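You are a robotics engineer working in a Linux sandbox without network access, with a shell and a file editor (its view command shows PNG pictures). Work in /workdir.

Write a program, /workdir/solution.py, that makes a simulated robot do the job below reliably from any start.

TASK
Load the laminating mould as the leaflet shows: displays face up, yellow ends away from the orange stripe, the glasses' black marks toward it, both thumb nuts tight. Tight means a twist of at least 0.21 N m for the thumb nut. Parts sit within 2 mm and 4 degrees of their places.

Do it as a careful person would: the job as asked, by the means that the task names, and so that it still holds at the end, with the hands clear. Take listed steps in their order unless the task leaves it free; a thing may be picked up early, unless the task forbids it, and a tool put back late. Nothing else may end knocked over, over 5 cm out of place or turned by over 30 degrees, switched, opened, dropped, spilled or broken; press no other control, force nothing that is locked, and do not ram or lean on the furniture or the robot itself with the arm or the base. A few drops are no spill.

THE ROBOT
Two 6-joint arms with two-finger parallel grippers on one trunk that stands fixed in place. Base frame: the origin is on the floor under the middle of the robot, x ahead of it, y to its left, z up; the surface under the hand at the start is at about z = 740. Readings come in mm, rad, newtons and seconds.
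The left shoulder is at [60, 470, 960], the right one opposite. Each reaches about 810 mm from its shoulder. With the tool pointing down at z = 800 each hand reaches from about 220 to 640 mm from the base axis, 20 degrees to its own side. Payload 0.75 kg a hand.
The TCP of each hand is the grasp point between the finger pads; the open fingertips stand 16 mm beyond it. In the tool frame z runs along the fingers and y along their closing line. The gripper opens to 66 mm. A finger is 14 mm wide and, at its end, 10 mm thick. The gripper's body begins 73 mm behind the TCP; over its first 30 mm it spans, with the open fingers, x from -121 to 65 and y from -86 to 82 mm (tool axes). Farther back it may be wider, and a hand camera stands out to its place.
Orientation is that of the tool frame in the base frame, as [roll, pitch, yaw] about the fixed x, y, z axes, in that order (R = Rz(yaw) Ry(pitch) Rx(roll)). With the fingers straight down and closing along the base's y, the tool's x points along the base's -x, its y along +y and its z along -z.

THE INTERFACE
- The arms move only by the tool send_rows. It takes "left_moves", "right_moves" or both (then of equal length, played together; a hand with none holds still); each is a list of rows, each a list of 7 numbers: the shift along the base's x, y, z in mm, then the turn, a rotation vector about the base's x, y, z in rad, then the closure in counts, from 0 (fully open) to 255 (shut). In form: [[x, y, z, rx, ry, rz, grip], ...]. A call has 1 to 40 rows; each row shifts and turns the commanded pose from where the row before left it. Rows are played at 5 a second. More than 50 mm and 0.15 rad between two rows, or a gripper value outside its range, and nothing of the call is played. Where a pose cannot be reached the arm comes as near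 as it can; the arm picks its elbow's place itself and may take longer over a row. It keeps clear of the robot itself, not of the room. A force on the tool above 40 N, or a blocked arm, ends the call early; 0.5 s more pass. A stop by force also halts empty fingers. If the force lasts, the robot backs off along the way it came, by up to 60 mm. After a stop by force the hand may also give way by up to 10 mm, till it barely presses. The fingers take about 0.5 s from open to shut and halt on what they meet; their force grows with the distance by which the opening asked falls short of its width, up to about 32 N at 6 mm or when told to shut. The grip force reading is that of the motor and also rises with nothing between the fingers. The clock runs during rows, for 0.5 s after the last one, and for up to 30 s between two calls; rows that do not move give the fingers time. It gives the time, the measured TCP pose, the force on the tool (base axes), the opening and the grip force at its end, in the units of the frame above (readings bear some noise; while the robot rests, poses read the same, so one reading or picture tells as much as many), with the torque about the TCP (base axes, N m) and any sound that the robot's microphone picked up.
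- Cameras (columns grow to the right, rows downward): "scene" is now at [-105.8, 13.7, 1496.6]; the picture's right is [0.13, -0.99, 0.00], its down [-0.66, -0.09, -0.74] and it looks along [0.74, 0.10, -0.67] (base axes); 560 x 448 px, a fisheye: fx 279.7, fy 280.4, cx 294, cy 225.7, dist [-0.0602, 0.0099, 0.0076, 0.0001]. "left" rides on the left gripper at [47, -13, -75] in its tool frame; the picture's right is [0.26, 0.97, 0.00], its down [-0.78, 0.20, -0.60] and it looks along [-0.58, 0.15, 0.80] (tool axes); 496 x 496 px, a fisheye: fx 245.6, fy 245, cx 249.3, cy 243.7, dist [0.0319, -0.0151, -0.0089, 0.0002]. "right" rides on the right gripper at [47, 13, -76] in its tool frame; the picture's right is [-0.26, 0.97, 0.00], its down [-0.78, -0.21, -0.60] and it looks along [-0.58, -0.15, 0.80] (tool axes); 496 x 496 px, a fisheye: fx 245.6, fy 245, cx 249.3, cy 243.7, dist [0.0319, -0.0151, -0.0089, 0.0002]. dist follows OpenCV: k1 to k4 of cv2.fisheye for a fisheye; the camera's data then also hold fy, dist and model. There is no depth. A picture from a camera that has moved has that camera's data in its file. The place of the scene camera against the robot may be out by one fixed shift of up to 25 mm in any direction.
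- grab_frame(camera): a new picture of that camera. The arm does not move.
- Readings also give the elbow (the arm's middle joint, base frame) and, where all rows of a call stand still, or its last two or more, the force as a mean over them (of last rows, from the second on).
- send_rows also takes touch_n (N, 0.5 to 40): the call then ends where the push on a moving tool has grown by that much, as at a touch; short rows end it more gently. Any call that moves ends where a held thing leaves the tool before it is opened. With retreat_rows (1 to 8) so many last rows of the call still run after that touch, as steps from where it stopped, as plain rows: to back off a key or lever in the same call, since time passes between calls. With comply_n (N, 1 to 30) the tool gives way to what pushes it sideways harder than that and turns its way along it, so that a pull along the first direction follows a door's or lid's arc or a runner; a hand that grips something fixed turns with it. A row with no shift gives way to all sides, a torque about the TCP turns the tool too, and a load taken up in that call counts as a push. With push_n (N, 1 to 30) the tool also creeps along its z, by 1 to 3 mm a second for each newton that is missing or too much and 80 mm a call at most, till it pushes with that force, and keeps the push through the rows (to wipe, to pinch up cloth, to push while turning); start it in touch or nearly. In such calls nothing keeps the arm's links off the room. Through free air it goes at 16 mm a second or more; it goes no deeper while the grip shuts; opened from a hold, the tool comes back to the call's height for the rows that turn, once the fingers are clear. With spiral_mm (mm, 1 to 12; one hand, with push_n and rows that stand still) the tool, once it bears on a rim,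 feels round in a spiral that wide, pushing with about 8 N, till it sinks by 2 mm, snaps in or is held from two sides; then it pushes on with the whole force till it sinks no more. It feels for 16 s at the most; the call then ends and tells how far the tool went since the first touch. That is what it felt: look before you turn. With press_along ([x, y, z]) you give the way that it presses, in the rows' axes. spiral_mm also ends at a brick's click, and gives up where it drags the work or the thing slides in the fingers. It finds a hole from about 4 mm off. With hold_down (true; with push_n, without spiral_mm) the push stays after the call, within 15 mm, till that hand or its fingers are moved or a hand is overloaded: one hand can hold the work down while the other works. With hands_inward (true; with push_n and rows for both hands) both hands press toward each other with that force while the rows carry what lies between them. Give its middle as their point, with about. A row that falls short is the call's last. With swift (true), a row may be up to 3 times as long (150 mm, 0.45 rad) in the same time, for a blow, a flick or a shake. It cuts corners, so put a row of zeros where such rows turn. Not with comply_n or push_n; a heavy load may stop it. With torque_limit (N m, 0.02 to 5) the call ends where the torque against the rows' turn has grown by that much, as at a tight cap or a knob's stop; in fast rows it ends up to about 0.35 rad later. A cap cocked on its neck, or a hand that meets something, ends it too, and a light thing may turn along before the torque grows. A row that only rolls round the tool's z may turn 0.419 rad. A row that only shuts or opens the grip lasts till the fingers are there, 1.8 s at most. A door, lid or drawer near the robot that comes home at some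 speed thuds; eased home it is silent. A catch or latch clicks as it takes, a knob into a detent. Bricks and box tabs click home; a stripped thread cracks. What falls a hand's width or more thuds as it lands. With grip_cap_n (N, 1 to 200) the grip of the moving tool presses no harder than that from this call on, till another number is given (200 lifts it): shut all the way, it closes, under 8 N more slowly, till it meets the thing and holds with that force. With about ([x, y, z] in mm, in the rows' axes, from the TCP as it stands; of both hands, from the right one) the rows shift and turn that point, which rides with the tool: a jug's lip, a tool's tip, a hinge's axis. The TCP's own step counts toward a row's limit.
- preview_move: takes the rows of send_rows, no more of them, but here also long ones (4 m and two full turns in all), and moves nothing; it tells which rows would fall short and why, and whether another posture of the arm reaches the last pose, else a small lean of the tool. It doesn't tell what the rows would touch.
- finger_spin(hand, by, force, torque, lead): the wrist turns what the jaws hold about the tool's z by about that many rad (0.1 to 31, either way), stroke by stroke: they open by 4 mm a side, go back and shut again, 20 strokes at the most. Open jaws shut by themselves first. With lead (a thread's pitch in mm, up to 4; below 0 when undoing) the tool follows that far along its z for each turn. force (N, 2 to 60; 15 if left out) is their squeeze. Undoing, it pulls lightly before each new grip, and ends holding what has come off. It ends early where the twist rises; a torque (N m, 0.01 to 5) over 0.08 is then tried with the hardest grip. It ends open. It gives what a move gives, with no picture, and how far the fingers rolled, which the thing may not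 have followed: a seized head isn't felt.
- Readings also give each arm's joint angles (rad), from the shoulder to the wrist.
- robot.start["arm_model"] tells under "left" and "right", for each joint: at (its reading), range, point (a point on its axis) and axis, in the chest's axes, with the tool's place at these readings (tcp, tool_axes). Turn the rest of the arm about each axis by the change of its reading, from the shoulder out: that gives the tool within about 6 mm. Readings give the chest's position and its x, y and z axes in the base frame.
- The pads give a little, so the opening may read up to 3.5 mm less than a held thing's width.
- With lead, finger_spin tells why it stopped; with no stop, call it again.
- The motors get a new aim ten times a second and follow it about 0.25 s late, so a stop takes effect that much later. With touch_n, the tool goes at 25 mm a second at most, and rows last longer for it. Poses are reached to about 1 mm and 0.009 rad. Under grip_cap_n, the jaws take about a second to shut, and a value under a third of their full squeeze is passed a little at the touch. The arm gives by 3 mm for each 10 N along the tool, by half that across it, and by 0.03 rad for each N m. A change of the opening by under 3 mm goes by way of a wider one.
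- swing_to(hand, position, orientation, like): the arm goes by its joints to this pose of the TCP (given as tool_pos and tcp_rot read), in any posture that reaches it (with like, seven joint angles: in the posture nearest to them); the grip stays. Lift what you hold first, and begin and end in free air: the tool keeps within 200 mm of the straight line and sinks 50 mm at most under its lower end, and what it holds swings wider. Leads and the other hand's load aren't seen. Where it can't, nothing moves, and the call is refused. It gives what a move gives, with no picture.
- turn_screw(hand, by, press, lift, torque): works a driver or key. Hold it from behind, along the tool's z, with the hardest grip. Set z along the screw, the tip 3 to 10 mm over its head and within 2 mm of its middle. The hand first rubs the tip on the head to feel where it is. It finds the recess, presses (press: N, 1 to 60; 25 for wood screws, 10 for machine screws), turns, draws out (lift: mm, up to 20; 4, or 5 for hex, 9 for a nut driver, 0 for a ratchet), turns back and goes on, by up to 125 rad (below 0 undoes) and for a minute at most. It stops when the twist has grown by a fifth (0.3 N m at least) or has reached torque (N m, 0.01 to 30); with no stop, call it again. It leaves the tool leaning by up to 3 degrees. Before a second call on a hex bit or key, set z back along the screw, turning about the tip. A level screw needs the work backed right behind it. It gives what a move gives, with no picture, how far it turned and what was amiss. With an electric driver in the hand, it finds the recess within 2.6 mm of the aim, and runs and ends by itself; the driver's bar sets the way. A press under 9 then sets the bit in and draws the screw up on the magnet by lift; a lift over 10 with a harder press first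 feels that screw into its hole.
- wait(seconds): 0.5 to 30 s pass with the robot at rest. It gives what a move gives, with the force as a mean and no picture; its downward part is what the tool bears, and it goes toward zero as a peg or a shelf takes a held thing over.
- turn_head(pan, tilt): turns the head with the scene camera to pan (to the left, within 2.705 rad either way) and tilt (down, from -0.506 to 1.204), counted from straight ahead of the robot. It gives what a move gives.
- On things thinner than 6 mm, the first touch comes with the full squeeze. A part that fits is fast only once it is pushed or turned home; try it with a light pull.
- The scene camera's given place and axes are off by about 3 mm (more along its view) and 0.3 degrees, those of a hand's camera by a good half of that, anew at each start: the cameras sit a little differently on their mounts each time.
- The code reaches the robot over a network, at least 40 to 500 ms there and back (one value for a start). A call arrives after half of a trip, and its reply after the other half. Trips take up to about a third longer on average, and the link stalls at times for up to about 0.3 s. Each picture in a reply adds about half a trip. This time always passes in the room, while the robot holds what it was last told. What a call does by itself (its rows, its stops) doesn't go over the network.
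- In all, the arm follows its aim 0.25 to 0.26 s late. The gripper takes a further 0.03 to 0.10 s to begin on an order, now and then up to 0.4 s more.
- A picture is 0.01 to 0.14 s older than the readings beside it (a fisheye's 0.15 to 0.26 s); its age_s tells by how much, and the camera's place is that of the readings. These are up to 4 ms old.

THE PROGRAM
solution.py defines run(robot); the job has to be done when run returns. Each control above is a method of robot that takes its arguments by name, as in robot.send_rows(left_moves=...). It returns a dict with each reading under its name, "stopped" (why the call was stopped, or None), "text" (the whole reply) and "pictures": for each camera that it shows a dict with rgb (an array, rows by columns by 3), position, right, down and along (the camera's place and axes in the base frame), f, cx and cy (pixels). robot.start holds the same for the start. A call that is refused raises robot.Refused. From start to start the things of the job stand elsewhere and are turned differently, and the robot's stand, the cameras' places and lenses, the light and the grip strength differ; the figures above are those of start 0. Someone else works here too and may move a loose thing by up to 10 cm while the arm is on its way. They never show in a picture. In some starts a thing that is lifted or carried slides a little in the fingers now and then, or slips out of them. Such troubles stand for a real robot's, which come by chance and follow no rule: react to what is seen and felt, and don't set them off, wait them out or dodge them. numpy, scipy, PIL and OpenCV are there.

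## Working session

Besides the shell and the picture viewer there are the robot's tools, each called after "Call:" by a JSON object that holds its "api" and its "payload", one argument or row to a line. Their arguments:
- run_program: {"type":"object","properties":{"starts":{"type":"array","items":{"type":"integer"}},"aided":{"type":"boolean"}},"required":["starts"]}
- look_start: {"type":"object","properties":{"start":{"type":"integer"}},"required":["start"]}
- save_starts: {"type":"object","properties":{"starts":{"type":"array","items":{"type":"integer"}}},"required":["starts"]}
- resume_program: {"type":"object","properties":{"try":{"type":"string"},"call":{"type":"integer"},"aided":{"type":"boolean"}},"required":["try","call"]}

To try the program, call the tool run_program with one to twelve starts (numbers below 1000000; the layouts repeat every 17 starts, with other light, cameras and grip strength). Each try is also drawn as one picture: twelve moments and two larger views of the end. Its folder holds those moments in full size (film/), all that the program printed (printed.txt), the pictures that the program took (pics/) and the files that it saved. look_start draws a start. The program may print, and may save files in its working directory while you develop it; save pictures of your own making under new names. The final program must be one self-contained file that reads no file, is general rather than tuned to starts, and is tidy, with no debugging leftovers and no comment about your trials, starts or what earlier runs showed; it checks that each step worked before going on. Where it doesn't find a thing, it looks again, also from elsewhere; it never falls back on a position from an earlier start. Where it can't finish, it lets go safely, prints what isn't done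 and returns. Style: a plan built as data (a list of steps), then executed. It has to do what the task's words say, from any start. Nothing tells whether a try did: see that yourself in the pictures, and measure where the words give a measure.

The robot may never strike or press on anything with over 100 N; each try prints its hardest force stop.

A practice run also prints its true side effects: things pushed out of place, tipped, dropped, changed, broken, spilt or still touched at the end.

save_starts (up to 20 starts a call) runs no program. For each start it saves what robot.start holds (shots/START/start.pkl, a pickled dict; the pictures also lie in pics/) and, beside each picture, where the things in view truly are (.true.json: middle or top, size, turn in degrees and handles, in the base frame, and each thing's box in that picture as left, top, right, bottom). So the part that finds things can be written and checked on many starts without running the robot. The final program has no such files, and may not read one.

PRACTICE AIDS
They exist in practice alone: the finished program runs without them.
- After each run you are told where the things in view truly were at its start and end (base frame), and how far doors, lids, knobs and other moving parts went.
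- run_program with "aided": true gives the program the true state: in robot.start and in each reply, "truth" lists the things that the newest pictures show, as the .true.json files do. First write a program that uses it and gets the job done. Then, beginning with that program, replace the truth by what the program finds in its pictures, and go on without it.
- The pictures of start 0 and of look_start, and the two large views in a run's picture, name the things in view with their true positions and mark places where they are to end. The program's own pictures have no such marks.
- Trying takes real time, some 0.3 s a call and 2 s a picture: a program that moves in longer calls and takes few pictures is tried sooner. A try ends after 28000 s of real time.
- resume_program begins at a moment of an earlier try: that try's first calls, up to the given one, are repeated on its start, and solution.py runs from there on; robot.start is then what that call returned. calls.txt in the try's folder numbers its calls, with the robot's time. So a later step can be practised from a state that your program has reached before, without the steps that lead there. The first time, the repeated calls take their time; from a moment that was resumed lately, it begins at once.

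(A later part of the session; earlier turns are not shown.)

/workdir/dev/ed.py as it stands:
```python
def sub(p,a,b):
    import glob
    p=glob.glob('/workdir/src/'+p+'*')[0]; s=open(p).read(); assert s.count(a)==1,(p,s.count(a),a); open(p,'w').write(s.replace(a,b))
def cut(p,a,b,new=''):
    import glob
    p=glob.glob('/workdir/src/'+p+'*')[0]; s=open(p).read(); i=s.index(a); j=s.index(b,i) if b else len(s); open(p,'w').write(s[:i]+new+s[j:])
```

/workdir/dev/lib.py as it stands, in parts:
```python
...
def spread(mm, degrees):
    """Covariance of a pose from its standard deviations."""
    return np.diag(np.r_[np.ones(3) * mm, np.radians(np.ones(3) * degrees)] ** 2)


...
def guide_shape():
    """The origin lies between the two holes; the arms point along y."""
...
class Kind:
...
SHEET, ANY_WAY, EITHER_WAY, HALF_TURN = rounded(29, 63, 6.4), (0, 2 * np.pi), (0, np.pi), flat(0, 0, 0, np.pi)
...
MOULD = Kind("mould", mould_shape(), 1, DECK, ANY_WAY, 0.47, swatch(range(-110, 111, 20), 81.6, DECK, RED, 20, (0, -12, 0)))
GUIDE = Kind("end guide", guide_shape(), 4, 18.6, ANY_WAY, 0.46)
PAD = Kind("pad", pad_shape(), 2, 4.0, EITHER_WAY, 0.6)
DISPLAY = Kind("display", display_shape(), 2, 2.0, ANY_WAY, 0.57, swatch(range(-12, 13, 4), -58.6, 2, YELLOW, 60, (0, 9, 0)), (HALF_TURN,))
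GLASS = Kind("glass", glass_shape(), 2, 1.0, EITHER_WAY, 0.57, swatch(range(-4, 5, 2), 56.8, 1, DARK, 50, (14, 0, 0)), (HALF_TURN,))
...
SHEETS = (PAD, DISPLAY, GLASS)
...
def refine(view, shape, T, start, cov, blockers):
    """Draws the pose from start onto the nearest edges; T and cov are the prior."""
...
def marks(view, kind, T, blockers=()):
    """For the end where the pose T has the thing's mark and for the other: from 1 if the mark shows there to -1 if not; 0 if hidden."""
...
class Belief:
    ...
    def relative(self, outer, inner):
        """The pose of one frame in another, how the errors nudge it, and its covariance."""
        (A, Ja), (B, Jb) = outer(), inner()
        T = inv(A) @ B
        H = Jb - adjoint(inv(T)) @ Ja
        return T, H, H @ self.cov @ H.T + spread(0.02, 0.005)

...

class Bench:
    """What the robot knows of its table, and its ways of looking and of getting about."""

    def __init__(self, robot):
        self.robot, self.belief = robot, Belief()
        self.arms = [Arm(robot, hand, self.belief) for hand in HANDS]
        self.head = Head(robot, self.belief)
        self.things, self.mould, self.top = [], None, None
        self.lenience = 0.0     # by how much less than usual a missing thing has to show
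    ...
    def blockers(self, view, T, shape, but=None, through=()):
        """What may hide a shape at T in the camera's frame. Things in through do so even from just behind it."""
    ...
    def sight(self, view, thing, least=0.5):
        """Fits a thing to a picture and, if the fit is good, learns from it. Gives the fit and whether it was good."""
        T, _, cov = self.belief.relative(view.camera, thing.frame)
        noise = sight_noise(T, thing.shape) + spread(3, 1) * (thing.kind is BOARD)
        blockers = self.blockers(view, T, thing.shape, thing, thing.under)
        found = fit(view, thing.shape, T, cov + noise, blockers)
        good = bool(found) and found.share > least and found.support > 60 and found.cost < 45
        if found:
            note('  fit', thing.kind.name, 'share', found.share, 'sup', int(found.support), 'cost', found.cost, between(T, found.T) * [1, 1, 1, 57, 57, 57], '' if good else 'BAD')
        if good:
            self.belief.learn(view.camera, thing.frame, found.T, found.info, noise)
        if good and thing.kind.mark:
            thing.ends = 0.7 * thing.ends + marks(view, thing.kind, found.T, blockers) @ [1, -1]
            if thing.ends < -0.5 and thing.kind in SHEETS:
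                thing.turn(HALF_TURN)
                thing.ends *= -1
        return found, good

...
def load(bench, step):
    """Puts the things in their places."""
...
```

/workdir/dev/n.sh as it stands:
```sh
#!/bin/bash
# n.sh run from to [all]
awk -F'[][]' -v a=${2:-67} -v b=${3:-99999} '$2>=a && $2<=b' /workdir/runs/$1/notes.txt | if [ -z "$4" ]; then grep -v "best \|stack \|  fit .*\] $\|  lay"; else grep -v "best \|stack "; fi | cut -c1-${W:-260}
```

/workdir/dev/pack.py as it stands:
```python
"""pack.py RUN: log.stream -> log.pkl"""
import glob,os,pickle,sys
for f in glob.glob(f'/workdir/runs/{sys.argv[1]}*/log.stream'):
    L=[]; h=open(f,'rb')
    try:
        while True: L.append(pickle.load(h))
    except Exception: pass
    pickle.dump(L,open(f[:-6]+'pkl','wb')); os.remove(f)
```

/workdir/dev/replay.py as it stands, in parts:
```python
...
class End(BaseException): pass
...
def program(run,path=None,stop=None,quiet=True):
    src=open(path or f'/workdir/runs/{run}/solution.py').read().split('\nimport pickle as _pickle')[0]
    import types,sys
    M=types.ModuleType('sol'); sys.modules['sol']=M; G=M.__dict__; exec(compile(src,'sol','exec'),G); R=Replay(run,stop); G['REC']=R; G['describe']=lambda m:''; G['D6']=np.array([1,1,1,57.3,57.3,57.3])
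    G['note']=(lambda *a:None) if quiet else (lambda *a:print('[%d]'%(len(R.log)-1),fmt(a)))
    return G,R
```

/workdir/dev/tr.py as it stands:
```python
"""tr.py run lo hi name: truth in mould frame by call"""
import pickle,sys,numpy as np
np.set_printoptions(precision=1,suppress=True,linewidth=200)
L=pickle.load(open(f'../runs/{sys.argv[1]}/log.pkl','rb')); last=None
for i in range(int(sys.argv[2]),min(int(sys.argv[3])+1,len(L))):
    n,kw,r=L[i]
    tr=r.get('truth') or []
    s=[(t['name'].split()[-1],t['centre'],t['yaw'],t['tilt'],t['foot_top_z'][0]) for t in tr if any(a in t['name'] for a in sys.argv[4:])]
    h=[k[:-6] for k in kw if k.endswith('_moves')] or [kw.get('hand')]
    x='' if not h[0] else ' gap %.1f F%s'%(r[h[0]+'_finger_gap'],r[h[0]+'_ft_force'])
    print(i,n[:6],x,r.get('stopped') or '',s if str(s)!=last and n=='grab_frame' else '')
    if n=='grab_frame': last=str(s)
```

View /workdir/pics/a.png

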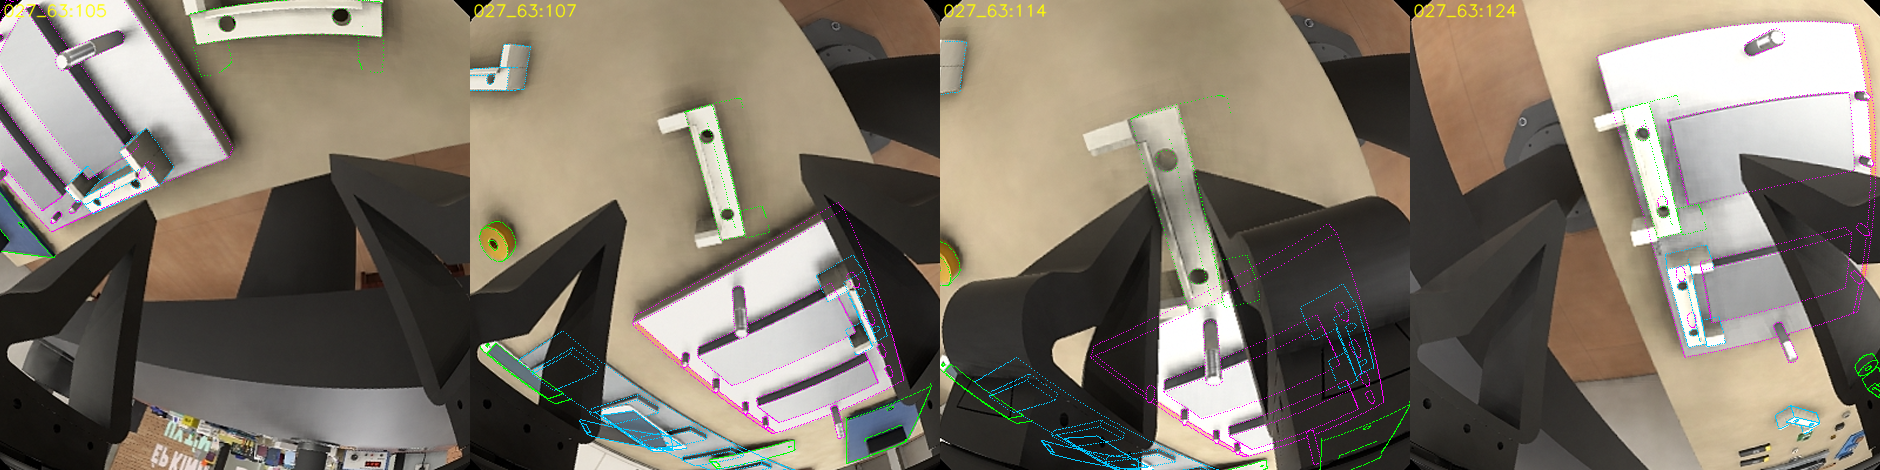

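```bash
cd /workdir/dev; export OMP_NUM_THREADS=1 OPENBLAS_NUM_THREADS=1
cat > t70.py <<'E'
from replay import *
import sys
for run in sys.argv[1:]:
    G,R=program(run); B=G['Bench']; old=B.sight; out=[]
    def sight(self,view,thing,least=0.5):
        T,_,cov=self.belief.relative(view.camera,thing.frame)
        bl=self.blockers(view,T,thing.shape,thing,thing.under) if thing.kind is G['GUIDE'] else None
        f,good=old(self,view,thing,least)
        if good and bl is not None:
            t=f.T@G['HALF_TURN']; o=G['refine'](view,thing.shape,t,t,G['spread'](0.7,0.7),bl)
            if o: out.append((len(R.log)-1,f.share,o.share,f.support,o.support,f.length,o.length,thing.carrier in self.arms, id(thing)))
        return f,good
    B.sight=sight
    oc=G['carry_out']
    def co(b,s):
        if s.kind is not G['GUIDE']: raise End()
        return oc(b,s)
    G['carry_out']=co
    try: G['run'](R)
    except End: pass
    pickle.dump(out,open(f'../cache/ends_{run}.pkl','wb')); print(run,len(out),flush=True)
E
(timeout 560 python t70.py 027_start63 027_start60 027_start62 027_start66 027_start70 & timeout 560 python t70.py 027_start65 027_start61 027_start64 027_start67 027_start71; wait) 2>&1 | tail
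```

```text
027_start65 50
027_start63 48
027_start61 48
027_start60 48
027_start62 41
```

```bash
cd /workdir/dev; cat > t71.py <<'E'
import pickle,glob,numpy as np
np.set_printoptions(precision=2,suppress=True,linewidth=200)
for f in sorted(glob.glob('../cache/ends_*')):
    o=np.array(pickle.load(open(f,'rb')),float); d=o[:,1]-o[:,2]; s=(o[:,3]-o[:,4])
    print(f[-11:-4],'dshare',np.sort(d)[:14],'med',np.median(d).round(2)); 
    k=np.argsort(d)[:14]; print('   calls',o[k,0].astype(int),'\n   dsup',s[k].astype(int),'\n   sup',o[k,3].astype(int))
E
python t71.py; uptime; ps aux --sort=-%cpu | head -4 | cut -c1-150
```

```text
start60 dshare [-0.05 -0.01 -0.    0.01  0.01  0.02  0.02  0.02  0.03  0.04  0.04  0.04  0.05  0.05] med 0.08
   calls [144  85 157 161 100 153 111  96  90 165  64  83  64  64] 
   dsup [12 33 47 46 47 62 33 53 58 92 34 39  1 41] 
   sup [415 540 374 372 369 389 281 360 349 440 245 465 234 228]
start61 dshare [-0.09 -0.07 -0.03  0.02  0.03  0.03  0.05  0.05  0.06  0.06  0.07  0.07  0.07  0.07] med 0.13
   calls [ 94  98  87  64 102  85  64  92 144  64  64  64  64  64] 
   dsup [-4  4 30 -6  8 76 -1 68 59 62  8 21 83 34] 
   sup [308 316 522 251 430 500 189 318 356 327 251 136 272 191]
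start62 dshare [0.01 0.01 0.04 0.05 0.05 0.07 0.07 0.08 0.08 0.08 0.08 0.09 0.09 0.1 ] med 0.16
   calls [111 122  65 113 126  65  65 119 130  65  65  65 149 132] 
   dsup [ 48  49  44  89  68  -9  37  73 167  84  37  71 167  91] 
   sup [456 339 256 533 339 274 256 318 488 314 165 277 490 499]
start63 dshare [-0.29 -0.28 -0.27 -0.24 -0.22 -0.2  -0.18 -0.12 -0.09 -0.06 -0.04  0.02  0.03  0.03] med 0.12
   calls [109 105 105 107 120 116 114 124  99  99 105  65 144 146] 
   dsup [-145 -159 -131  -79  -58  -51  -43  -60  -54  -63 -141   35   70   71] 
   sup [495 520 523 431 349 332 290 449 209 195 432 304 406 507]
start65 dshare [-0.29 -0.22 -0.2  -0.16 -0.06 -0.06 -0.05 -0.04 -0.02 -0.02  0.01  0.01  0.03  0.04] med 0.11
   calls [122 122 122 116  89 126 116 124 137 133 143 131 145  64] 
   dsup [-100 -152 -122  -87   83 -116  -52  -84  -83  -81   57  -30   89   57] 
   sup [460 476 450 203 249 521 207 421 262 284 466 273 574 241]
 18:18:50 up  2:00,  0 users,  load average: 2.12, 2.11, 1.52
USER       PID %CPU %MEM    VSZ   RSS TTY      STAT START   TIME COMMAND
root       405  1.1  0.0      0     0 ?        I    16:18   1:24 [kdamond.0]
root         1  0.9  0.3  67144 12580 ?        S<Ll 16:17   1:09 /process_api --firecracker-init --addr 0.0.0.0:2024 --max-ws-buffer-size 32768 --bloc
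```

```bash
cd /workdir/dev; cat > p.py <<'E'
from ed import *
sub('25','GUIDE = Kind("end guide", guide_shape(), 4, 18.6, ANY_WAY, 0.46)','GUIDE = Kind("end guide", guide_shape(), 4, 18.6, ANY_WAY, 0.46, alike=(HALF_TURN,))')
sub('60','''        if good and thing.kind.mark:
            thing.ends = 0.7 * thing.ends + marks(view, thing.kind, found.T, blockers) @ [1, -1]
            if thing.ends < -0.5 and thing.kind in SHEETS:
''','''        if good and thing.kind in (GUIDE, DISPLAY, GLASS):
            thing.ends = 0.7 * thing.ends + way_round(view, thing, found, blockers)
            if thing.ends < -0.5:
''')
sub('60','''class Bench:''','''def way_round(view, thing, found, blockers):
    """Above 0 if a picture shows a thing to lie as it was fitted, below 0 if it lies the other way round."""
    if thing.kind.mark:
        return marks(view, thing.kind, found.T, blockers) @ [1, -1]
    other = refine(view, thing.shape, found.T @ HALF_TURN, found.T @ HALF_TURN, spread(0.7, 0.7), blockers)
    return np.clip((found.support - other.support) / 60, -1, 1) if other else 0.0


class Bench:''')
E
python p.py; cat > fin.py <<'E'
"""fin.py RUN: the last truth of each part in the mould's frame"""
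import pickle,sys,glob,numpy as np
for f in sorted(glob.glob(f'../runs/{sys.argv[1]}_start*/log.pkl')):
    L=pickle.load(open(f,'rb')); last={}; 
    for i,(n,kw,r) in enumerate(L):
        tr=r.get('truth') or []
        for k in {t['name'] for t in tr}:
            cur=[t for t in tr if t['name']==k]
            if len(cur)>=len(last.get(k,(0,[]))[1]): last[k]=(i,cur)
    if len(sys.argv)>2: print(list(last)); print(last['press plate'] if 'press plate' in last else '')
    m=[v for k,v in last.items() if 'mould' in k][0][1][0]; a=np.radians(m['yaw']); R=np.array([[np.cos(a),np.sin(a)],[-np.sin(a),np.cos(a)]])
    s=''
    for key in ('guide','pad','display','glass','plate','nut'):
        for k,(i,cur) in last.items():
            if key in k:
                for t in cur:
                    p=R@(np.array(t['centre'][:2])-m['centre'][:2])
                    if np.abs(p).max()<130: s+=' %s(%d,%d z%g-%g y%d t%g)'%(key[:3],round(p[0]),round(p[1]),t['foot_top_z'][0]-740,t['foot_top_z'][1]-740,(t['yaw']-m['yaw']+90)%360-90,t['tilt'])
    print(f.split('/')[2][-7:],s)
E
python fin.py 027 | cut -c1-520
```

```text
start60  gui(-48,-63 z14-36 y180 t0) gui(-48,64 z14-36 y0 t0) gui(48,-63 z14-36 y180 t0) gui(49,64 z14-36 y0 t0) pad(-48,0 z24-28 y0 t0) pad(48,1 z24-28 y0 t0) dis(49,0 z27-30 y0 t0) dis(-48,1 z28-30 y0 t0) gla(49,1 z30-31 y0 t0) gla(-47,1 z30-31 y0 t0) pla(0,1 z31-69 y0 t0) nut(-104,1 z41-57 y47 t0) nut(104,0 z41-57 y35 t0)
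start61  gui(49,-64 z14-36 y180 t0) gui(-47,-65 z14-36 y180 t0) gui(-48,63 z14-36 y0 t0) gui(48,64 z14-36 y0 t0) pad(-48,-1 z24-28 y180 t0) pad(48,0 z24-28 y180 t0) dis(48,-1 z28-30 y0 t0) dis(-48,-1 z28-30 y0 t0) gla(-47,-2 z30-31 y0 t0) gla(48,-1 z30-31 y0 t0) pla(1,-1 z31-69 y180 t0) nut(-104,-2 z41-57 y134 t0) nut(104,1 z41-57 y-63 t0)
start62  gui(-48,-63 z14-36 y179 t0) gui(-47,64 z14-36 y0 t0) gui(48,63 z14-36 y0 t0) gui(48,-64 z14-36 y180 t0) pad(-48,0 z24-28 y179 t0) pad(48,0 z24-28 y180 t0) dis(48,0 z28-30 y0 t0) dis(-48,1 z28-30 y-1 t0) gla(49,0 z30-31 y0 t0) gla(-48,1 z30-31 y0 t0) pla(0,1 z31-69 y0 t0) nut(-104,1 z41-57 y-70 t0) nut(104,-1 z41-57 y123 t0)
start63  gui(47,-63 z14-36 y180 t0) gui(48,64 z14-36 y0 t0) gui(-49,-78 z14-36 y0 t0) gui(-48,63 z14-36 y0 t0) pad(-49,-1 z24-28 y0 t0) pad(48,0 z24-28 y180 t0) dis(47,0 z28-30 y0 t0) dis(-49,-1 z28-30 y-1 t0) gla(-48,0 z30-31 y0 t0) gla(48,0 z30-31 y0 t0) pla(-1,0 z31-69 y0 t0) nut(-104,-1 z41-57 y-72 t0) nut(104,0 z41-57 y157 t0)
start64  gui(-48,65 z14-36 y0 t0) gui(48,-64 z14-36 y180 t0) gui(48,64 z14-36 y0 t0) gui(-48,-64 z14-36 y180 t0) pad(-48,0 z24-28 y0 t0) pad(48,0 z24-28 y0 t0) dis(48,0 z27-30 y0 t0) dis(-48,2 z28-30 y0 t0) gla(48,0 z30-31 y0 t0) gla(-48,2 z30-31 y0 t0) pla(0,1 z31-69 y180 t0) nut(-104,0 z41-57 y232 t0) nut(104,0 z41-57 y141 t0)
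start65  gui(48,-64 z14-36 y180 t0) gui(-48,-78 z14-36 y0 t0) gui(47,63 z14-36 y0 t0) gui(-48,63 z14-36 y0 t0) pad(-47,-1 z24-28 y181 t0) pad(48,0 z24-28 y0 t0) dis(-49,-1 z28-30 y0 t0) dis(48,-1 z28-30 y0 t0) gla(47,-1 z30-32 y0 t0) gla(-49,-1 z30-32 y-1 t0) pla(0,-1 z31-70 y180 t0) nut(-104,-1 z42-58 y110 t0) nut(104,0 z41-57 y122 t0)
start66  gui(-48,-64 z14-36 y180 t0) gui(48,-63 z14-36 y180 t0) gui(47,64 z14-36 y0 t0) gui(-49,63 z14-36 y0 t0) pad(-48,0 z24-28 y180 t0) pad(48,1 z24-28 y180 t0) dis(-48,0 z28-30 y0 t0) dis(48,1 z28-30 y0 t0) gla(-49,-1 z30-31 y0 t0) gla(48,0 z30-31 y1 t0) pla(1,1 z31-69 y181 t0) nut(103,1 z41-57 y-23 t0) nut(-104,-1 z41-57 y-82 t0)
start67  gui(48,-64 z14-36 y179 t0) gui(49,63 z14-36 y-1 t0) gui(-48,-63 z14-36 y180 t0) gui(-48,64 z14-36 y0 t0) pad(-48,0 z24-28 y180 t0) pad(48,-1 z24-28 y179 t0) dis(48,0 z28-30 y0 t0) dis(-48,1 z28-30 y0 t0) gla(-48,1 z30-31 y0 t0) gla(48,0 z30-31 y-1 t0) pla(0,1 z31-69 y0 t0) nut(-104,1 z41-57 y166 t0) nut(104,-1 z41-57 y-35 t0)
start70  gui(47,64 z14-36 y0 t0) gui(47,-64 z14-36 y181 t0) gui(-49,64 z14-36 y0 t0) gui(-48,-64 z14-36 y180 t0) pad(-49,0 z24-28 y180 t0) pad(47,0 z24-28 y180 t0) dis(-49,-1 z28-30 y0 t0) dis(47,0 z28-30 y0 t0) gla(-48,0 z30-32 y0 t0) gla(47,0 z30-32 y0 t0) pla(-1,0 z31-70 y180 t0) nut(103,0 z41-57 y139 t0) nut(-104,0 z42-58 y20 t0)
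start71  gui(-48,-63 z14-36 y180 t0) gui(48,-63 z14-36 y180 t0) gui(-48,64 z14-36 y0 t0) gui(49,64 z14-36 y0 t0) pad(-48,-1 z24-28 y0 t0) pad(48,0 z24-28 y0 t0) dis(48,1 z28-30 y0 t0) dis(-48,1 z28-30 y0 t0) gla(-48,0 z30-32 y0 t0) gla(48,1 z30-32 y0 t0) pla(0,0 z32-70 y180 t0) nut(-104,0 z42-58 y237 t0) nut(104,0 z41-57 y157 t0)
```

```bash
cd /workdir/dev; ls ../runs/027_start70; cat tro.sh; for s in 70 71 67; do python tr.py 027_start$s 300 600 plate glass nut | grep grab | grep '\[' | cut -c1-330 | sed 's/\.0//g' | awk 'NR<=1 || 1' | tail -4; echo; done
```

```text
calls.txt
film
film.png
log.pkl
notes.txt
pics
printed.txt
solution.py
#!/bin/bash
python /workdir/dev/pack.py $1; for d in /workdir/runs/$1_start*; do echo -n "${d##*start}: "; grep TROUBLE $d/notes.txt | sed 's/TROUBLE//; s/ the / /g; s/is not where it should be/LOST/; s/end guide/gui/; s/thumb //; s/press //; s/fingers missed/miss/; s/is not seated/unseated/; s/  */ /g' | uniq -f1 -c | sed 's/^ *1 //; s/^ *\([0-9]*\) \[/\1x[/' | tr '\n' ';' | cut -c1-${W:-420}; echo; done
520 grab_f   [('glass', [366, 69, 771], -93, 0, 770), ('glass', [361, -26, 771], -93, 0, 770), ('plate', [362, 22, 790], 87, 0, 771), ('nut', [358, -82, 791], 174, 0, 783), ('nut', [368, 125, 790], 127, 0, 782)]
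528 grab_f   [('glass', [366, 69, 771], -93, 0, 770), ('glass', [361, -26, 771], -93, 0, 770), ('plate', [362, 22, 790], 87, 0, 771), ('nut', [358, -82, 790], -167, 0, 782), ('nut', [368, 125, 790], 127, 0, 782)]
535 grab_f   [('glass', [366, 69, 771], -92, 0, 770), ('glass', [361, -26, 771], -92, 0, 770), ('plate', [363, 22, 791], 88, 0, 771), ('nut', [358, -82, 789], 46, 0, 781), ('nut', [368, 125, 790], 127, 0, 782)]
546 grab_f   [('glass', [366, 69, 771], -93, 0, 770), ('glass', [361, -26, 771], -93, 0, 770), ('plate', [363, 22, 791], 87, 0, 771), ('nut', [358, -82, 789], 46, 0, 781), ('nut', [368, 125, 790], -73, 0, 782)]

566 grab_f   [('glass', [351, 207, 771], -85, 0, 770), ('glass', [360, 111, 771], -85, 0, 770), ('plate', [355, 160, 790], 95, 0, 771), ('nut', [347, 263, 790], 89, 0, 782), ('nut', [365, 56, 791], -160, 0, 783)]
575 grab_f   [('glass', [351, 207, 771], -85, 0, 770), ('glass', [360, 111, 771], -85, 0, 770), ('plate', [355, 160, 790], 95, 0, 771), ('nut', [347, 263, 790], 89, 0, 782), ('nut', [364, 56, 790], -142, 0, 782)]
581 grab_f   [('glass', [351, 207, 771], -85, 0, 770), ('glass', [360, 111, 771], -85, 0, 770), ('plate', [355, 159, 791], 95, 0, 771), ('nut', [347, 263, 790], 89, 0, 782), ('nut', [364, 55, 789], 72, 0, 781)]
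590 grab_f   [('glass', [351, 207, 771], -85, 0, 770), ('glass', [360, 111, 771], -85, 0, 770), ('plate', [355, 159, 791], 95, 0, 772), ('nut', [346, 263, 790], 152, 0, 782), ('nut', [364, 55, 789], 72, 0, 781)]

468 grab_f   [('glass', [379, 73, 771], -89, 0, 770), ('glass', [380, -23, 771], -90, 0, 770), ('plate', [380, 25, 791], -89, 0, 771), ('nut', [378, 129, 790], 170, 0, 782), ('nut', [380, -79, 789], -25, 0, 781)]
477 grab_f   [('glass', [379, 73, 771], -89, 0, 770), ('glass', [380, -23, 771], -90, 0, 770), ('plate', [380, 25, 790], -90, 0, 771), ('nut', [378, 129, 789], -172, 0, 781), ('nut', [380, -79, 789], -25, 0, 781)]
487 grab_f   [('glass', [379, 73, 771], -89, 0, 770), ('glass', [380, -23, 771], -90, 0, 770), ('plate', [380, 25, 790], -89, 0, 771), ('nut', [378, 129, 789], -172, 0, 781), ('nut', [380, -79, 789], -124, 0, 781)]
504 grab_f   [('glass', [379, 73, 770], -89, 0, 770), ('glass', [380, -23, 770], -90, 0, 770), ('plate', [380, 25, 790], -89, 0, 771), ('nut', [378, 129, 789], 77, 0, 781), ('nut', [380, -79, 789], -124, 0, 781)]
```

```bash
cd /workdir/dev; for s in 70 71 67; do W=150 ./n.sh 027_start$s 380 600 | grep -E "rolled|home|tq" | tail -24 | awk '{ if ($2=="tq") printf "%s ", $3; else print "\n" $0 }' | tail -9; echo; echo; done
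```

```text
[531] rolled 2.71 35.74 [-0.41 -0.91 22.25] 27.10 [-1.0, -1.9, 0.3] -0.10 None

[541] rolled 3.82 38.45 [ 1.67 -1.72 22.28] 27.10 [0.1, -1.1, -0.1] 0.27 stopped in row 17 (left hand): the torque grew by the amount asked; the comma
-0.42 -0.62 
[546] home? [-103.23    0.07   41.23]

[552] rolled 0.35 38.45 [ 1.22  0.59 22.87] 27.00 [-0.2, 0.4, 0.2] 0.27 stopped in row 7 (right hand): the torque grew by the amount asked; the comman
-0.53 -0.67 
[557] home? [103.57   0.38  41.4 ]



[578] rolled 2.70 35.75 [ 1.34  0.46 23.65] 27.00 [-0.8, 0.7, 0.9] -0.07 None

[585] rolled 5.53 38.44 [ 0.81  0.38 22.63] 27.30 [-0.7, 0.6, 0.0] -0.01 stopped in row 40 (left hand): the torque grew by the amount asked; the comma
-0.38 -0.49 
[590] home? [-103.     -0.27   41.43]

[596] rolled 0.34 38.45 [ 0.33 -0.   24.48] 27.30 [1.0, -0.1, -0.7] 0.30 stopped in row 7 (left hand): the torque grew by the amount asked; the comman
-0.39 -0.52 

[473] rolled 5.98 38.45 [-1.36 -0.51 20.53] 29.20 [0.5, -0.9, -0.3] -0.07 None

[480] rolled 1.63 38.45 [-0.64 -0.55 23.57] 27.30 [-1.6, 0.1, 0.3] 0.27 stopped in row 24 (right hand): the torque grew by the amount asked; the comma
-0.33 -0.35 -0.39 -0.44 
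[487] home? [104.06   0.    40.85]

[493] rolled 1.73 44.43 [-0.65  0.61 22.19] 27.20 [0.7, -0.3, 0.5] 0.23 stopped in row 27 (left hand): the torque grew by the amount asked; the comman
-0.24 -0.28 -0.27 -0.28 -0.27 -0.36 -0.37 -0.43 
[504] home? [-103.13    0.23   41.21]
```

```bash
cd /workdir/dev; W=150 ./n.sh 027_start63 270 330 | cut -c1-150 | head -42; echo; W=150 ./n.sh 027_start63 455 510 | head -40
```

```text
[270] settled 0.55
[271] down 5.00 [-0.83  0.42  5.04  0.23  0.07  0.05] [-6.0, 3.1, 2.4]
[272] closed 57.40 8.40 [-1.74  2.43  4.76 -0.32 -0.18  0.12]
[274] in hand 57.40 [-0.03  1.84  4.77 -0.15 -0.05  0.17] 6.49
[274] MOVE dis(564,225,26.1)LH 0.0/0.2 p0,-1,0 =(366,76,27)
[278] settled 1.70
[280] lowered 5.15 [ 1.35  0.63  0.98  0.13 -0.31 -0.06] 1.56 1.27 [0.0, 1.5, 2.0]
[283] seat display [ 1.23  1.19 -0.2   1.1  -0.79  0.83] [2.63 1.32]
[285] seat display [ 1.16  1.09 -0.21  0.89 -0.77  0.72] [2.4  1.07]
[287] seat display [ 1.11  1.24  0.38  1.02 -1.06  0.66] [2.38 1.93]
[287] TROUBLE the display is not seated
[287] MOVE dis(367,75,28.4)L SHOVE0.1[-1,1] l-0.30 p4,44
[289] MOVE dis(367,75,27.9)L* SHOVE0.1[-1,1] l0.30 p6,41
[292] settled 0.46
[293] pressed [ 0.46 -1.49 -3.85  0.25 -0.07 -0.  ] [-4.1, 5.9, 8.0]
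[294] drawn [ 3.27 -5.54 -4.47  0.83  0.64 -0.31] [5.2, -2.5, -0.8]
[298] shoved [ 2.08 -0.12 -0.58  0.17  1.37  0.56]
[299] seat display [ 2.   -0.15 -0.3   0.13  1.67  0.58] [2.66 0.68]
[301] seat display [ 1.76  0.01 -0.01 -0.24 -0.06  0.62] [2.45 0.28]
[303] seat display [ 1.73 -0.08 -0.31  0.13  0.24  0.57] [ 2.37 -0.06]
[303] TROUBLE the display is not seated
[303] MOVE dis(366,75,27.7)L SHOVE0.1[0,1] l-0.30 p-1,46
[305] MOVE dis(366,75,27.8)L* SHOVE0.1[0,1] l0.30 p-6,-40
[310] settled 0.60
[311] pressed [ 1.55  0.83 -3.75 -0.13 -0.08 -0.02] [-0.3, 1.4, 5.2]
[312] drawn [-1.14 -2.62 -4.68 -0.42 -0.24  0.35] [-2.0, -1.0, 15.1]
[316] shoved [ 1.49  1.05 -0.79  0.15 -2.1   0.59]
[317] seat display [ 1.76  1.24 -0.73 -0.01 -2.49  0.63] [2.85 0.54]
[319] seat display [ 1.82  1.03 -0.56 -0.46 -1.34  0.6 ] [2.77 0.57]
[321] seat display [ 1.78  1.04 -0.45 -0.26 -1.26  0.63] [2.78 0.44]
[321] TROUBLE the display is not seated
[321] MOVE dis(367,75,27.5)L 0.5/0.5 p0,0,0 =(366,77,27)
[323] MOVE dis(367,75,27.6)L* 0.5/0.5 p0,0,0 =(366,76,27)
[325] settled 0.77
[326] down -2.04 [ 0.4  -0.76 -1.79  0.21  0.04  0.05] [-1.2, 2.7, 1.8]
[327] closed 57.70 9.40 [ 1.03  0.06  0.1  -0.13  0.32  0.04]
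[329] in hand 57.70 [-0.06  1.15  0.76  0.38  0.72  0.14] 6.10
[329] MOVE dis(367,75,48.3)LH 0.0/0.0 r-0.01 p0,-1,0 =(366,76,27)

[456] shoved [ 0.9  -0.41  0.77 -0.34  0.3   0.11]
[456] MOVE gla(663,-175,0.6)R SHOVE23.2[11,16] l-0.60 p-4,-3
[458] MOVE gla(662,-175,0.3)R* SHOVE23.1[11,16] l-0.45 p8,20
[462] settled 0.63
[463] pressed [-2.85 -0.63 -3.32  0.05 -0.33 -0.02] [-6.6, -3.0, 4.1]
[464] drawn [-3.93 -3.23 -3.64  0.48 -0.55  0.34] [-8.6, -4.2, 3.9]
[468] shoved [-4.22 -1.33 -0.55 -0.32  0.21 -0.53]
[468] MOVE gla(677,-160,-0.7)R SHOVE23.8[-16,-11] l-0.60 p-4,-3
[470] MOVE gla(678,-160,-0.1)R* SHOVE23.9[-16,-11] l-0.60 p-4,-3
[473] settled 1.11
[474] pressed [-4.72 -0.2  -2.98  0.01 -0.76  0.23] [-7.7, -3.3, 3.3]
[475] drawn [-4.92  0.98 -2.04 -0.16 -0.65 -0.23] [8.1, 5.1, -1.0]
[479] shoved [-0.21 -0.79  0.6  -0.29  0.51  0.07]
[479] MOVE gla(664,-170,0.6)R SHOVE25.6[16,11] l-0.60 p9,-27
[481] MOVE None
[484] TROUBLE no hand gets at the glass
[484] MOVE gla(664,-170,0.3)R* SHOVE25.6[16,11] l-0.60 p9,20
[487] settled 0.48
[488] pressed [-5.32  0.87 -2.35 -0.13 -0.56 -0.12] [-5.4, -2.5, 4.2]
[489] drawn [-4.49 -2.07 -3.79  0.31 -0.69  0.07] [-7.9, -2.7, 3.7]
[493] shoved [-2.9  -0.78  0.17 -0.05  0.23 -0.5 ]
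[493] MOVE gla(681,-160,-0.1)R SHOVE26.2[-19,-6] l-0.60 p9,-3
[495] MOVE gla(681,-160,0.1)R* SHOVE26.5[-19,-6] l-0.60 p-4,-3
[499] settled 1.03
[500] pressed [-4.18 -1.23 -2.79  0.07 -0.55  0.05] [-8.1, -3.2, 4.0]
[501] drawn [-6.16 -1.37 -2.59 -0.18 -0.94 -0.01] [7.6, 2.6, -1.5]
[505] shoved [ 0.35 -0.42  0.22 -0.09  0.38  0.01]
[505] MOVE gla(665,-165,0.2)R SHOVE27.5[16,11] l-0.60 p-18,42
[507] MOVE gla(664,-165,0.3)R* SHOVE28.2[19,6] l-0.60 p9,-27
```

```bash
cd /workdir/dev; W=150 ./n.sh 027_start63 380 620 | grep -E "MOVE|TROUBLE|shoved" | grep -v '\*' | cut -c1-110 | head -60; cat ../src/74_shoves.py
```

```text
[383] shoved [-2.9  -2.01  0.13 -0.17  0.34  0.13]
[383] MOVE gla(684,-157,0.1)R SHOVE17.3[-19,-6] l-0.60 p-4,42
[394] shoved [-0.03 -0.33  0.23 -0.13  0.13 -0.5 ]
[394] MOVE gla(668,-162,0.2)R SHOVE18.2[19,0] l-0.60 p-4,20
[405] shoved [-2.83 -3.75  0.61 -0.08  0.34  0.16]
[405] MOVE gla(688,-164,0.3)R SHOVE19.1[-19,0] l-0.60 p9,20
[418] shoved [-0.14 -0.21 -0.02 -0.23  0.37 -0.11]
[418] MOVE gla(671,-164,-0.2)R SHOVE21.0[6,19] l-0.60 p-19,44
[431] shoved [-1.96 -2.11  0.07 -0.15  0.38 -0.2 ]
[431] MOVE gla(673,-145,-0.1)R SHOVE21.1[0,-20] l-0.60 p-4,-3
[443] shoved [ 0.15 -0.77  0.33 -0.19  0.28  0.18]
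[443] MOVE gla(673,-162,0.0)R SHOVE21.8[-11,-16] l-0.60 p-4,-3
[456] shoved [ 0.9  -0.41  0.77 -0.34  0.3   0.11]
[456] MOVE gla(663,-175,0.6)R SHOVE23.2[11,16] l-0.60 p-4,-3
[468] shoved [-4.22 -1.33 -0.55 -0.32  0.21 -0.53]
[468] MOVE gla(677,-160,-0.7)R SHOVE23.8[-16,-11] l-0.60 p-4,-3
[479] shoved [-0.21 -0.79  0.6  -0.29  0.51  0.07]
[479] MOVE gla(664,-170,0.6)R SHOVE25.6[16,11] l-0.60 p9,-27
[481] MOVE None
[484] TROUBLE no hand gets at the glass
[493] shoved [-2.9  -0.78  0.17 -0.05  0.23 -0.5 ]
[493] MOVE gla(681,-160,-0.1)R SHOVE26.2[-19,-6] l-0.60 p9,-3
[505] shoved [ 0.35 -0.42  0.22 -0.09  0.38  0.01]
[505] MOVE gla(665,-165,0.2)R SHOVE27.5[16,11] l-0.60 p-18,42
[517] shoved [-2.77 -3.34 -0.48 -0.24  0.33  0.3 ]
[517] MOVE gla(683,-156,-0.4)R SHOVE28.8[-19,-6] l-0.60 p-18,42
[529] shoved [ 1.23  0.45  0.36 -0.27  0.32  0.04]
[529] MOVE None
[532] TROUBLE no hand gets at the glass
[532] MOVE gla(669,-167,0.3)R SHOVE30.2[11,16] l-0.60 p-19,44
[544] shoved [-1.95  0.43  0.06 -0.04  0.4  -0.48]
[544] MOVE gla(676,-152,-0.0)R SHOVE30.4[-11,-16] l-0.60 p9,-27
[555] shoved [ 0.13 -0.5   0.17  0.05  0.31  0.  ]
[555] MOVE gla(666,-165,-0.0)R SHOVE32.8[16,11] l-0.60 p-4,20
[557] MOVE None
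[560] TROUBLE no hand gets at the glass
[569] shoved [-3.65 -1.2  -0.18  0.01  0.03 -0.53]
[569] MOVE gla(684,-155,-0.3)R SHOVE33.2[-19,-6] l-0.60 p-4,20
[582] shoved [ 0.79  2.69  0.27 -0.02  0.3   0.05]
[582] MOVE gla(667,-162,0.3)R SHOVE34.6[19,0] l-0.60 p-4,20
[593] shoved [-1.63 -3.36  0.27  0.04  0.26  0.15]
[593] MOVE gla(686,-159,0.2)R SHOVE37.3[-19,-6] l-0.60 p-18,20
[606] shoved [ 0.75  0.68  0.98  0.03  0.32 -0.06]
[606] MOVE gla(669,-164,0.7)R SHOVE35.5[11,16] l-0.60 p9,-3
[619] shoved [-3.52 -2.58 -0.48  0.08  0.32 -0.21]
[619] MOVE gla(678,-146,-0.6)R SHOVE36.3[-6,-19] l-0.60 p-4,20

# ---------------------------------------------------------------- drawing a sheet to where it can be taken

SHOVE_GAP = 6.0


@dataclass
class Shove:
    """The fingertips press on a sheet and draw it along. The poses are given in the sheet's frame at the start."""
    risk: float
    thing: Thing
    arm: Arm
    tools: np.ndarray
    to: np.ndarray


class Shoves:
    """The ways in which a sheet can be drawn along."""

    def __init__(self, bench, sheet):
        self.bench, self.sheet, self.routes = bench, sheet, Routes(bench, sheet)
        self.around, self.ground = self.routes.around, self.routes.around.ground

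        # Whether a rim just bears on something or just misses it is told by how the sheet is seen to lie.
        def misfit(size):
            return norm(between(sheet.T, self.ground.resting(sheet.T, 15, face=SHEET_FACE * size)) * [0, 0, 1, 30, 30, 0]) + 8 * abs(size[0] - 1)

        size = min(np.array([[1, 1, 0], [0.9, 0.95, 0], [1.1, 1.05, 0]]), key=misfit)
        self.face, self.rim = SHEET_FACE[::2] * size, GLASS.shape.points[~GLASS.shape.marked] * size

    def pressed(self, point):
        """The pose to which the sheet tips when it is pressed at a point."""
        T = self.sheet.T
        for _ in range(3):
            T = self.ground.resting(T, 15, point, self.face)
        return T

    def sliding(self, point, heading):
        """The poses through which it then goes when it is drawn one way, till it would run into something."""
        path = [self.pressed(point)]
        while len(path) < 45:
            T = shift(5 * np.cos(heading), 5 * np.sin(heading)) @ path[-1]
            rim = apply(T, self.rim)
            before = path[-1][2, 3] - (rim[:, :2] - path[-1][:2, 3]) @ path[-1][:2, 2] / path[-1][2, 2]
            if (self.ground.height(rim) > np.maximum(rim[:, 2], before) + 1.0).any() or len(path) > 8 and self.bench.top.bare(rim).mean() < 0.8:
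                break
            path.append(self.ground.resting(T, 25, point, self.face))

    def pressing(self, path, point):
        """The safest way to press on it all along a path: (risk, arm, the tool's poses). The pads grip only while the hand leans little against it."""
        turned = np.array([tool_at((0, 0, 0), spin, lean) for spin, lean in lattice(np.arange(24) * np.pi / 12, (0.3, -0.3, 0.45, -0.45, -0.6))])
        tools = np.array([shift(*apply(T, point + [0, 0, self.sheet.kind.height])) for T in path]) @ turned[:, None]
        lean = np.arccos(-(tools[..., :3, 2] * path[:, :3, 2]).sum(-1)).max(1)
        risks = np.array([reach(arm, tools).max(1) for arm in self.bench.arms]) + lean ** 2 + 40 * np.maximum(lean - 0.61, 0)
        risks[:, self.ground.over_hand(tools, SHOVE_GAP).min(1) < 7] = np.inf
        arm, best = np.unravel_index(risks.argmin(), risks.shape)
        return risks.min(), self.bench.arms[arm], tools[best]

    def points(self):
        """The best points at which to press, each with its risk: the sheet should lie firm and level under them."""
        found = []
        for point in lattice((0, -14, 14), (0, -24, 24, -46, 46), (0,)):
            tilt = max(tilt_of(self.pressed(point + aside)) for aside in lattice((-5, 5), (-8, 8), (0,)))
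            risk = 6 * tilt + norm(point / [40, 100, 1]) + self.bench.random.uniform(0, 0.5 * self.sheet.shoves)
            found.append((risk + self.pressing(self.pressed(point)[None], point)[0], risk, point))
        return [(risk, point) for whole, risk, point in sorted(found, key=lambda f: f[0])[:3] if whole < np.inf]

    def taking(self, places):
        """For each place, the risk of taking the sheet from there. Where that needs another shove, an open place near a shoulder is best."""
        plain, arms = self.routes.plain, self.bench.arms
        points = places[:, None, :3, 3] + self.face @ np.swapaxes(places[:, :3, :3], 1, 2)
        hemmed = (self.ground.height(points, 20) > points[..., 2] + 1).mean(1)
        far = np.min([norm(places[:, :2, 3] - arm.linkage.shoulder[:2]) for arm in arms], 0)
        risk = np.min([(self.routes.setting(arm, places, plain) + plain.risk).min(1) for arm in arms], 0)
        return np.minimum(risk, 4 + 10 * hemmed + np.maximum(far - 520, 0) / 20) + 4 * (self.around.loose.height(points, 5) > 0).mean(1)

    def best(self):
        """The safest shove, or None. The sheet may follow only a part of the way."""
        guiding = [yaw_of(thing.T) for thing in self.bench.all(MOULD, REST)]
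        headings = np.r_[np.arange(20) * np.pi / 10, np.add.outer(guiding, np.arange(4) * np.pi / 2).ravel()]
        found, shoves = [], []
        for (risk, point), heading in itertools.product(self.points(), headings):
            path = self.sliding(point, heading)
            if len(path) >= 5:
                ends = np.array([self.ground.resting(T, 15, face=self.face) for T in path[::2]])
                risks, steps = self.taking(ends), np.arange(len(ends))
                risks = 0.7 * risks + 0.3 * risks[steps * 3 // 4] + steps / 12
                last = 2 + risks[2:].argmin()
                found.append((risk + risks[last], point, path[:2 * last + 1], ends[last]))
        for risk, point, path, end in sorted(found, key=lambda f: f[0])[:8]:
            more, arm, tools = self.pressing(path, point)
            shoves.append(Shove(1.2 + self.sheet.shoves + risk + more, self.sheet, arm, inv(self.sheet.T) @ tools, inv(self.sheet.T) @ end))
        return min((shove for shove in shoves if shove.risk < np.inf), key=lambda shove: shove.risk, default=None)


def easing(bench, sheet, goals):
    """The shove that gets a sheet down into its place if one end has stuck on the bevel of a guide; or None."""
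    place = min(goals, key=lambda T: misplaced(sheet, T))
    if sheet.kind not in SHEETS or sheet.carrier or sheet.shoves > 1 or np.greater(misplaced(sheet, place), (7, 14)).any():
        return None
    off = inv(place) @ sheet.T
    end = np.sign(off[2, 1])
    path = np.array([sheet.T, sheet.T @ shift(-1.5 * apply(off, (0, 63 * end, 0))[0], -off[1, 3] - 5 * end)])
    risk, arm, tools = Shoves(bench, sheet).pressing(path, np.array([0, 40 * end, 0]))
    return Shove(risk, sheet, arm, inv(sheet.T) @ tools, inv(off)) if risk < np.inf else None


def next_move(bench, thing, goals, aside=False):
    """What to do next to get a thing to a goal: carry it, draw it along, or carry a neighbour out of the way."""
    leg = Routes(bench, thing).best(goals(thing), aside)
    if thing.carrier in bench.arms or leg and leg.hold.risk < 2.5:
        return leg
    moves = [(leg.hold.risk, leg)] if leg else []
    if thing.kind in SHEETS and (shove := Shoves(bench, thing).best()):
        moves.append((shove.risk, shove))
    for other in bench.neighbours(thing):
        if not other.under:
            then = Routes(bench, thing, other).best(goals(thing), aside)
            first = then and then.hold.risk < 3 and Routes(bench, other).best(goals(other), True)
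            if first:
                moves.append((then.hold.risk + first.hold.risk + STOP_RISK, first))
    return min(moves, key=lambda move: move[0], default=(0, None))[1]
```

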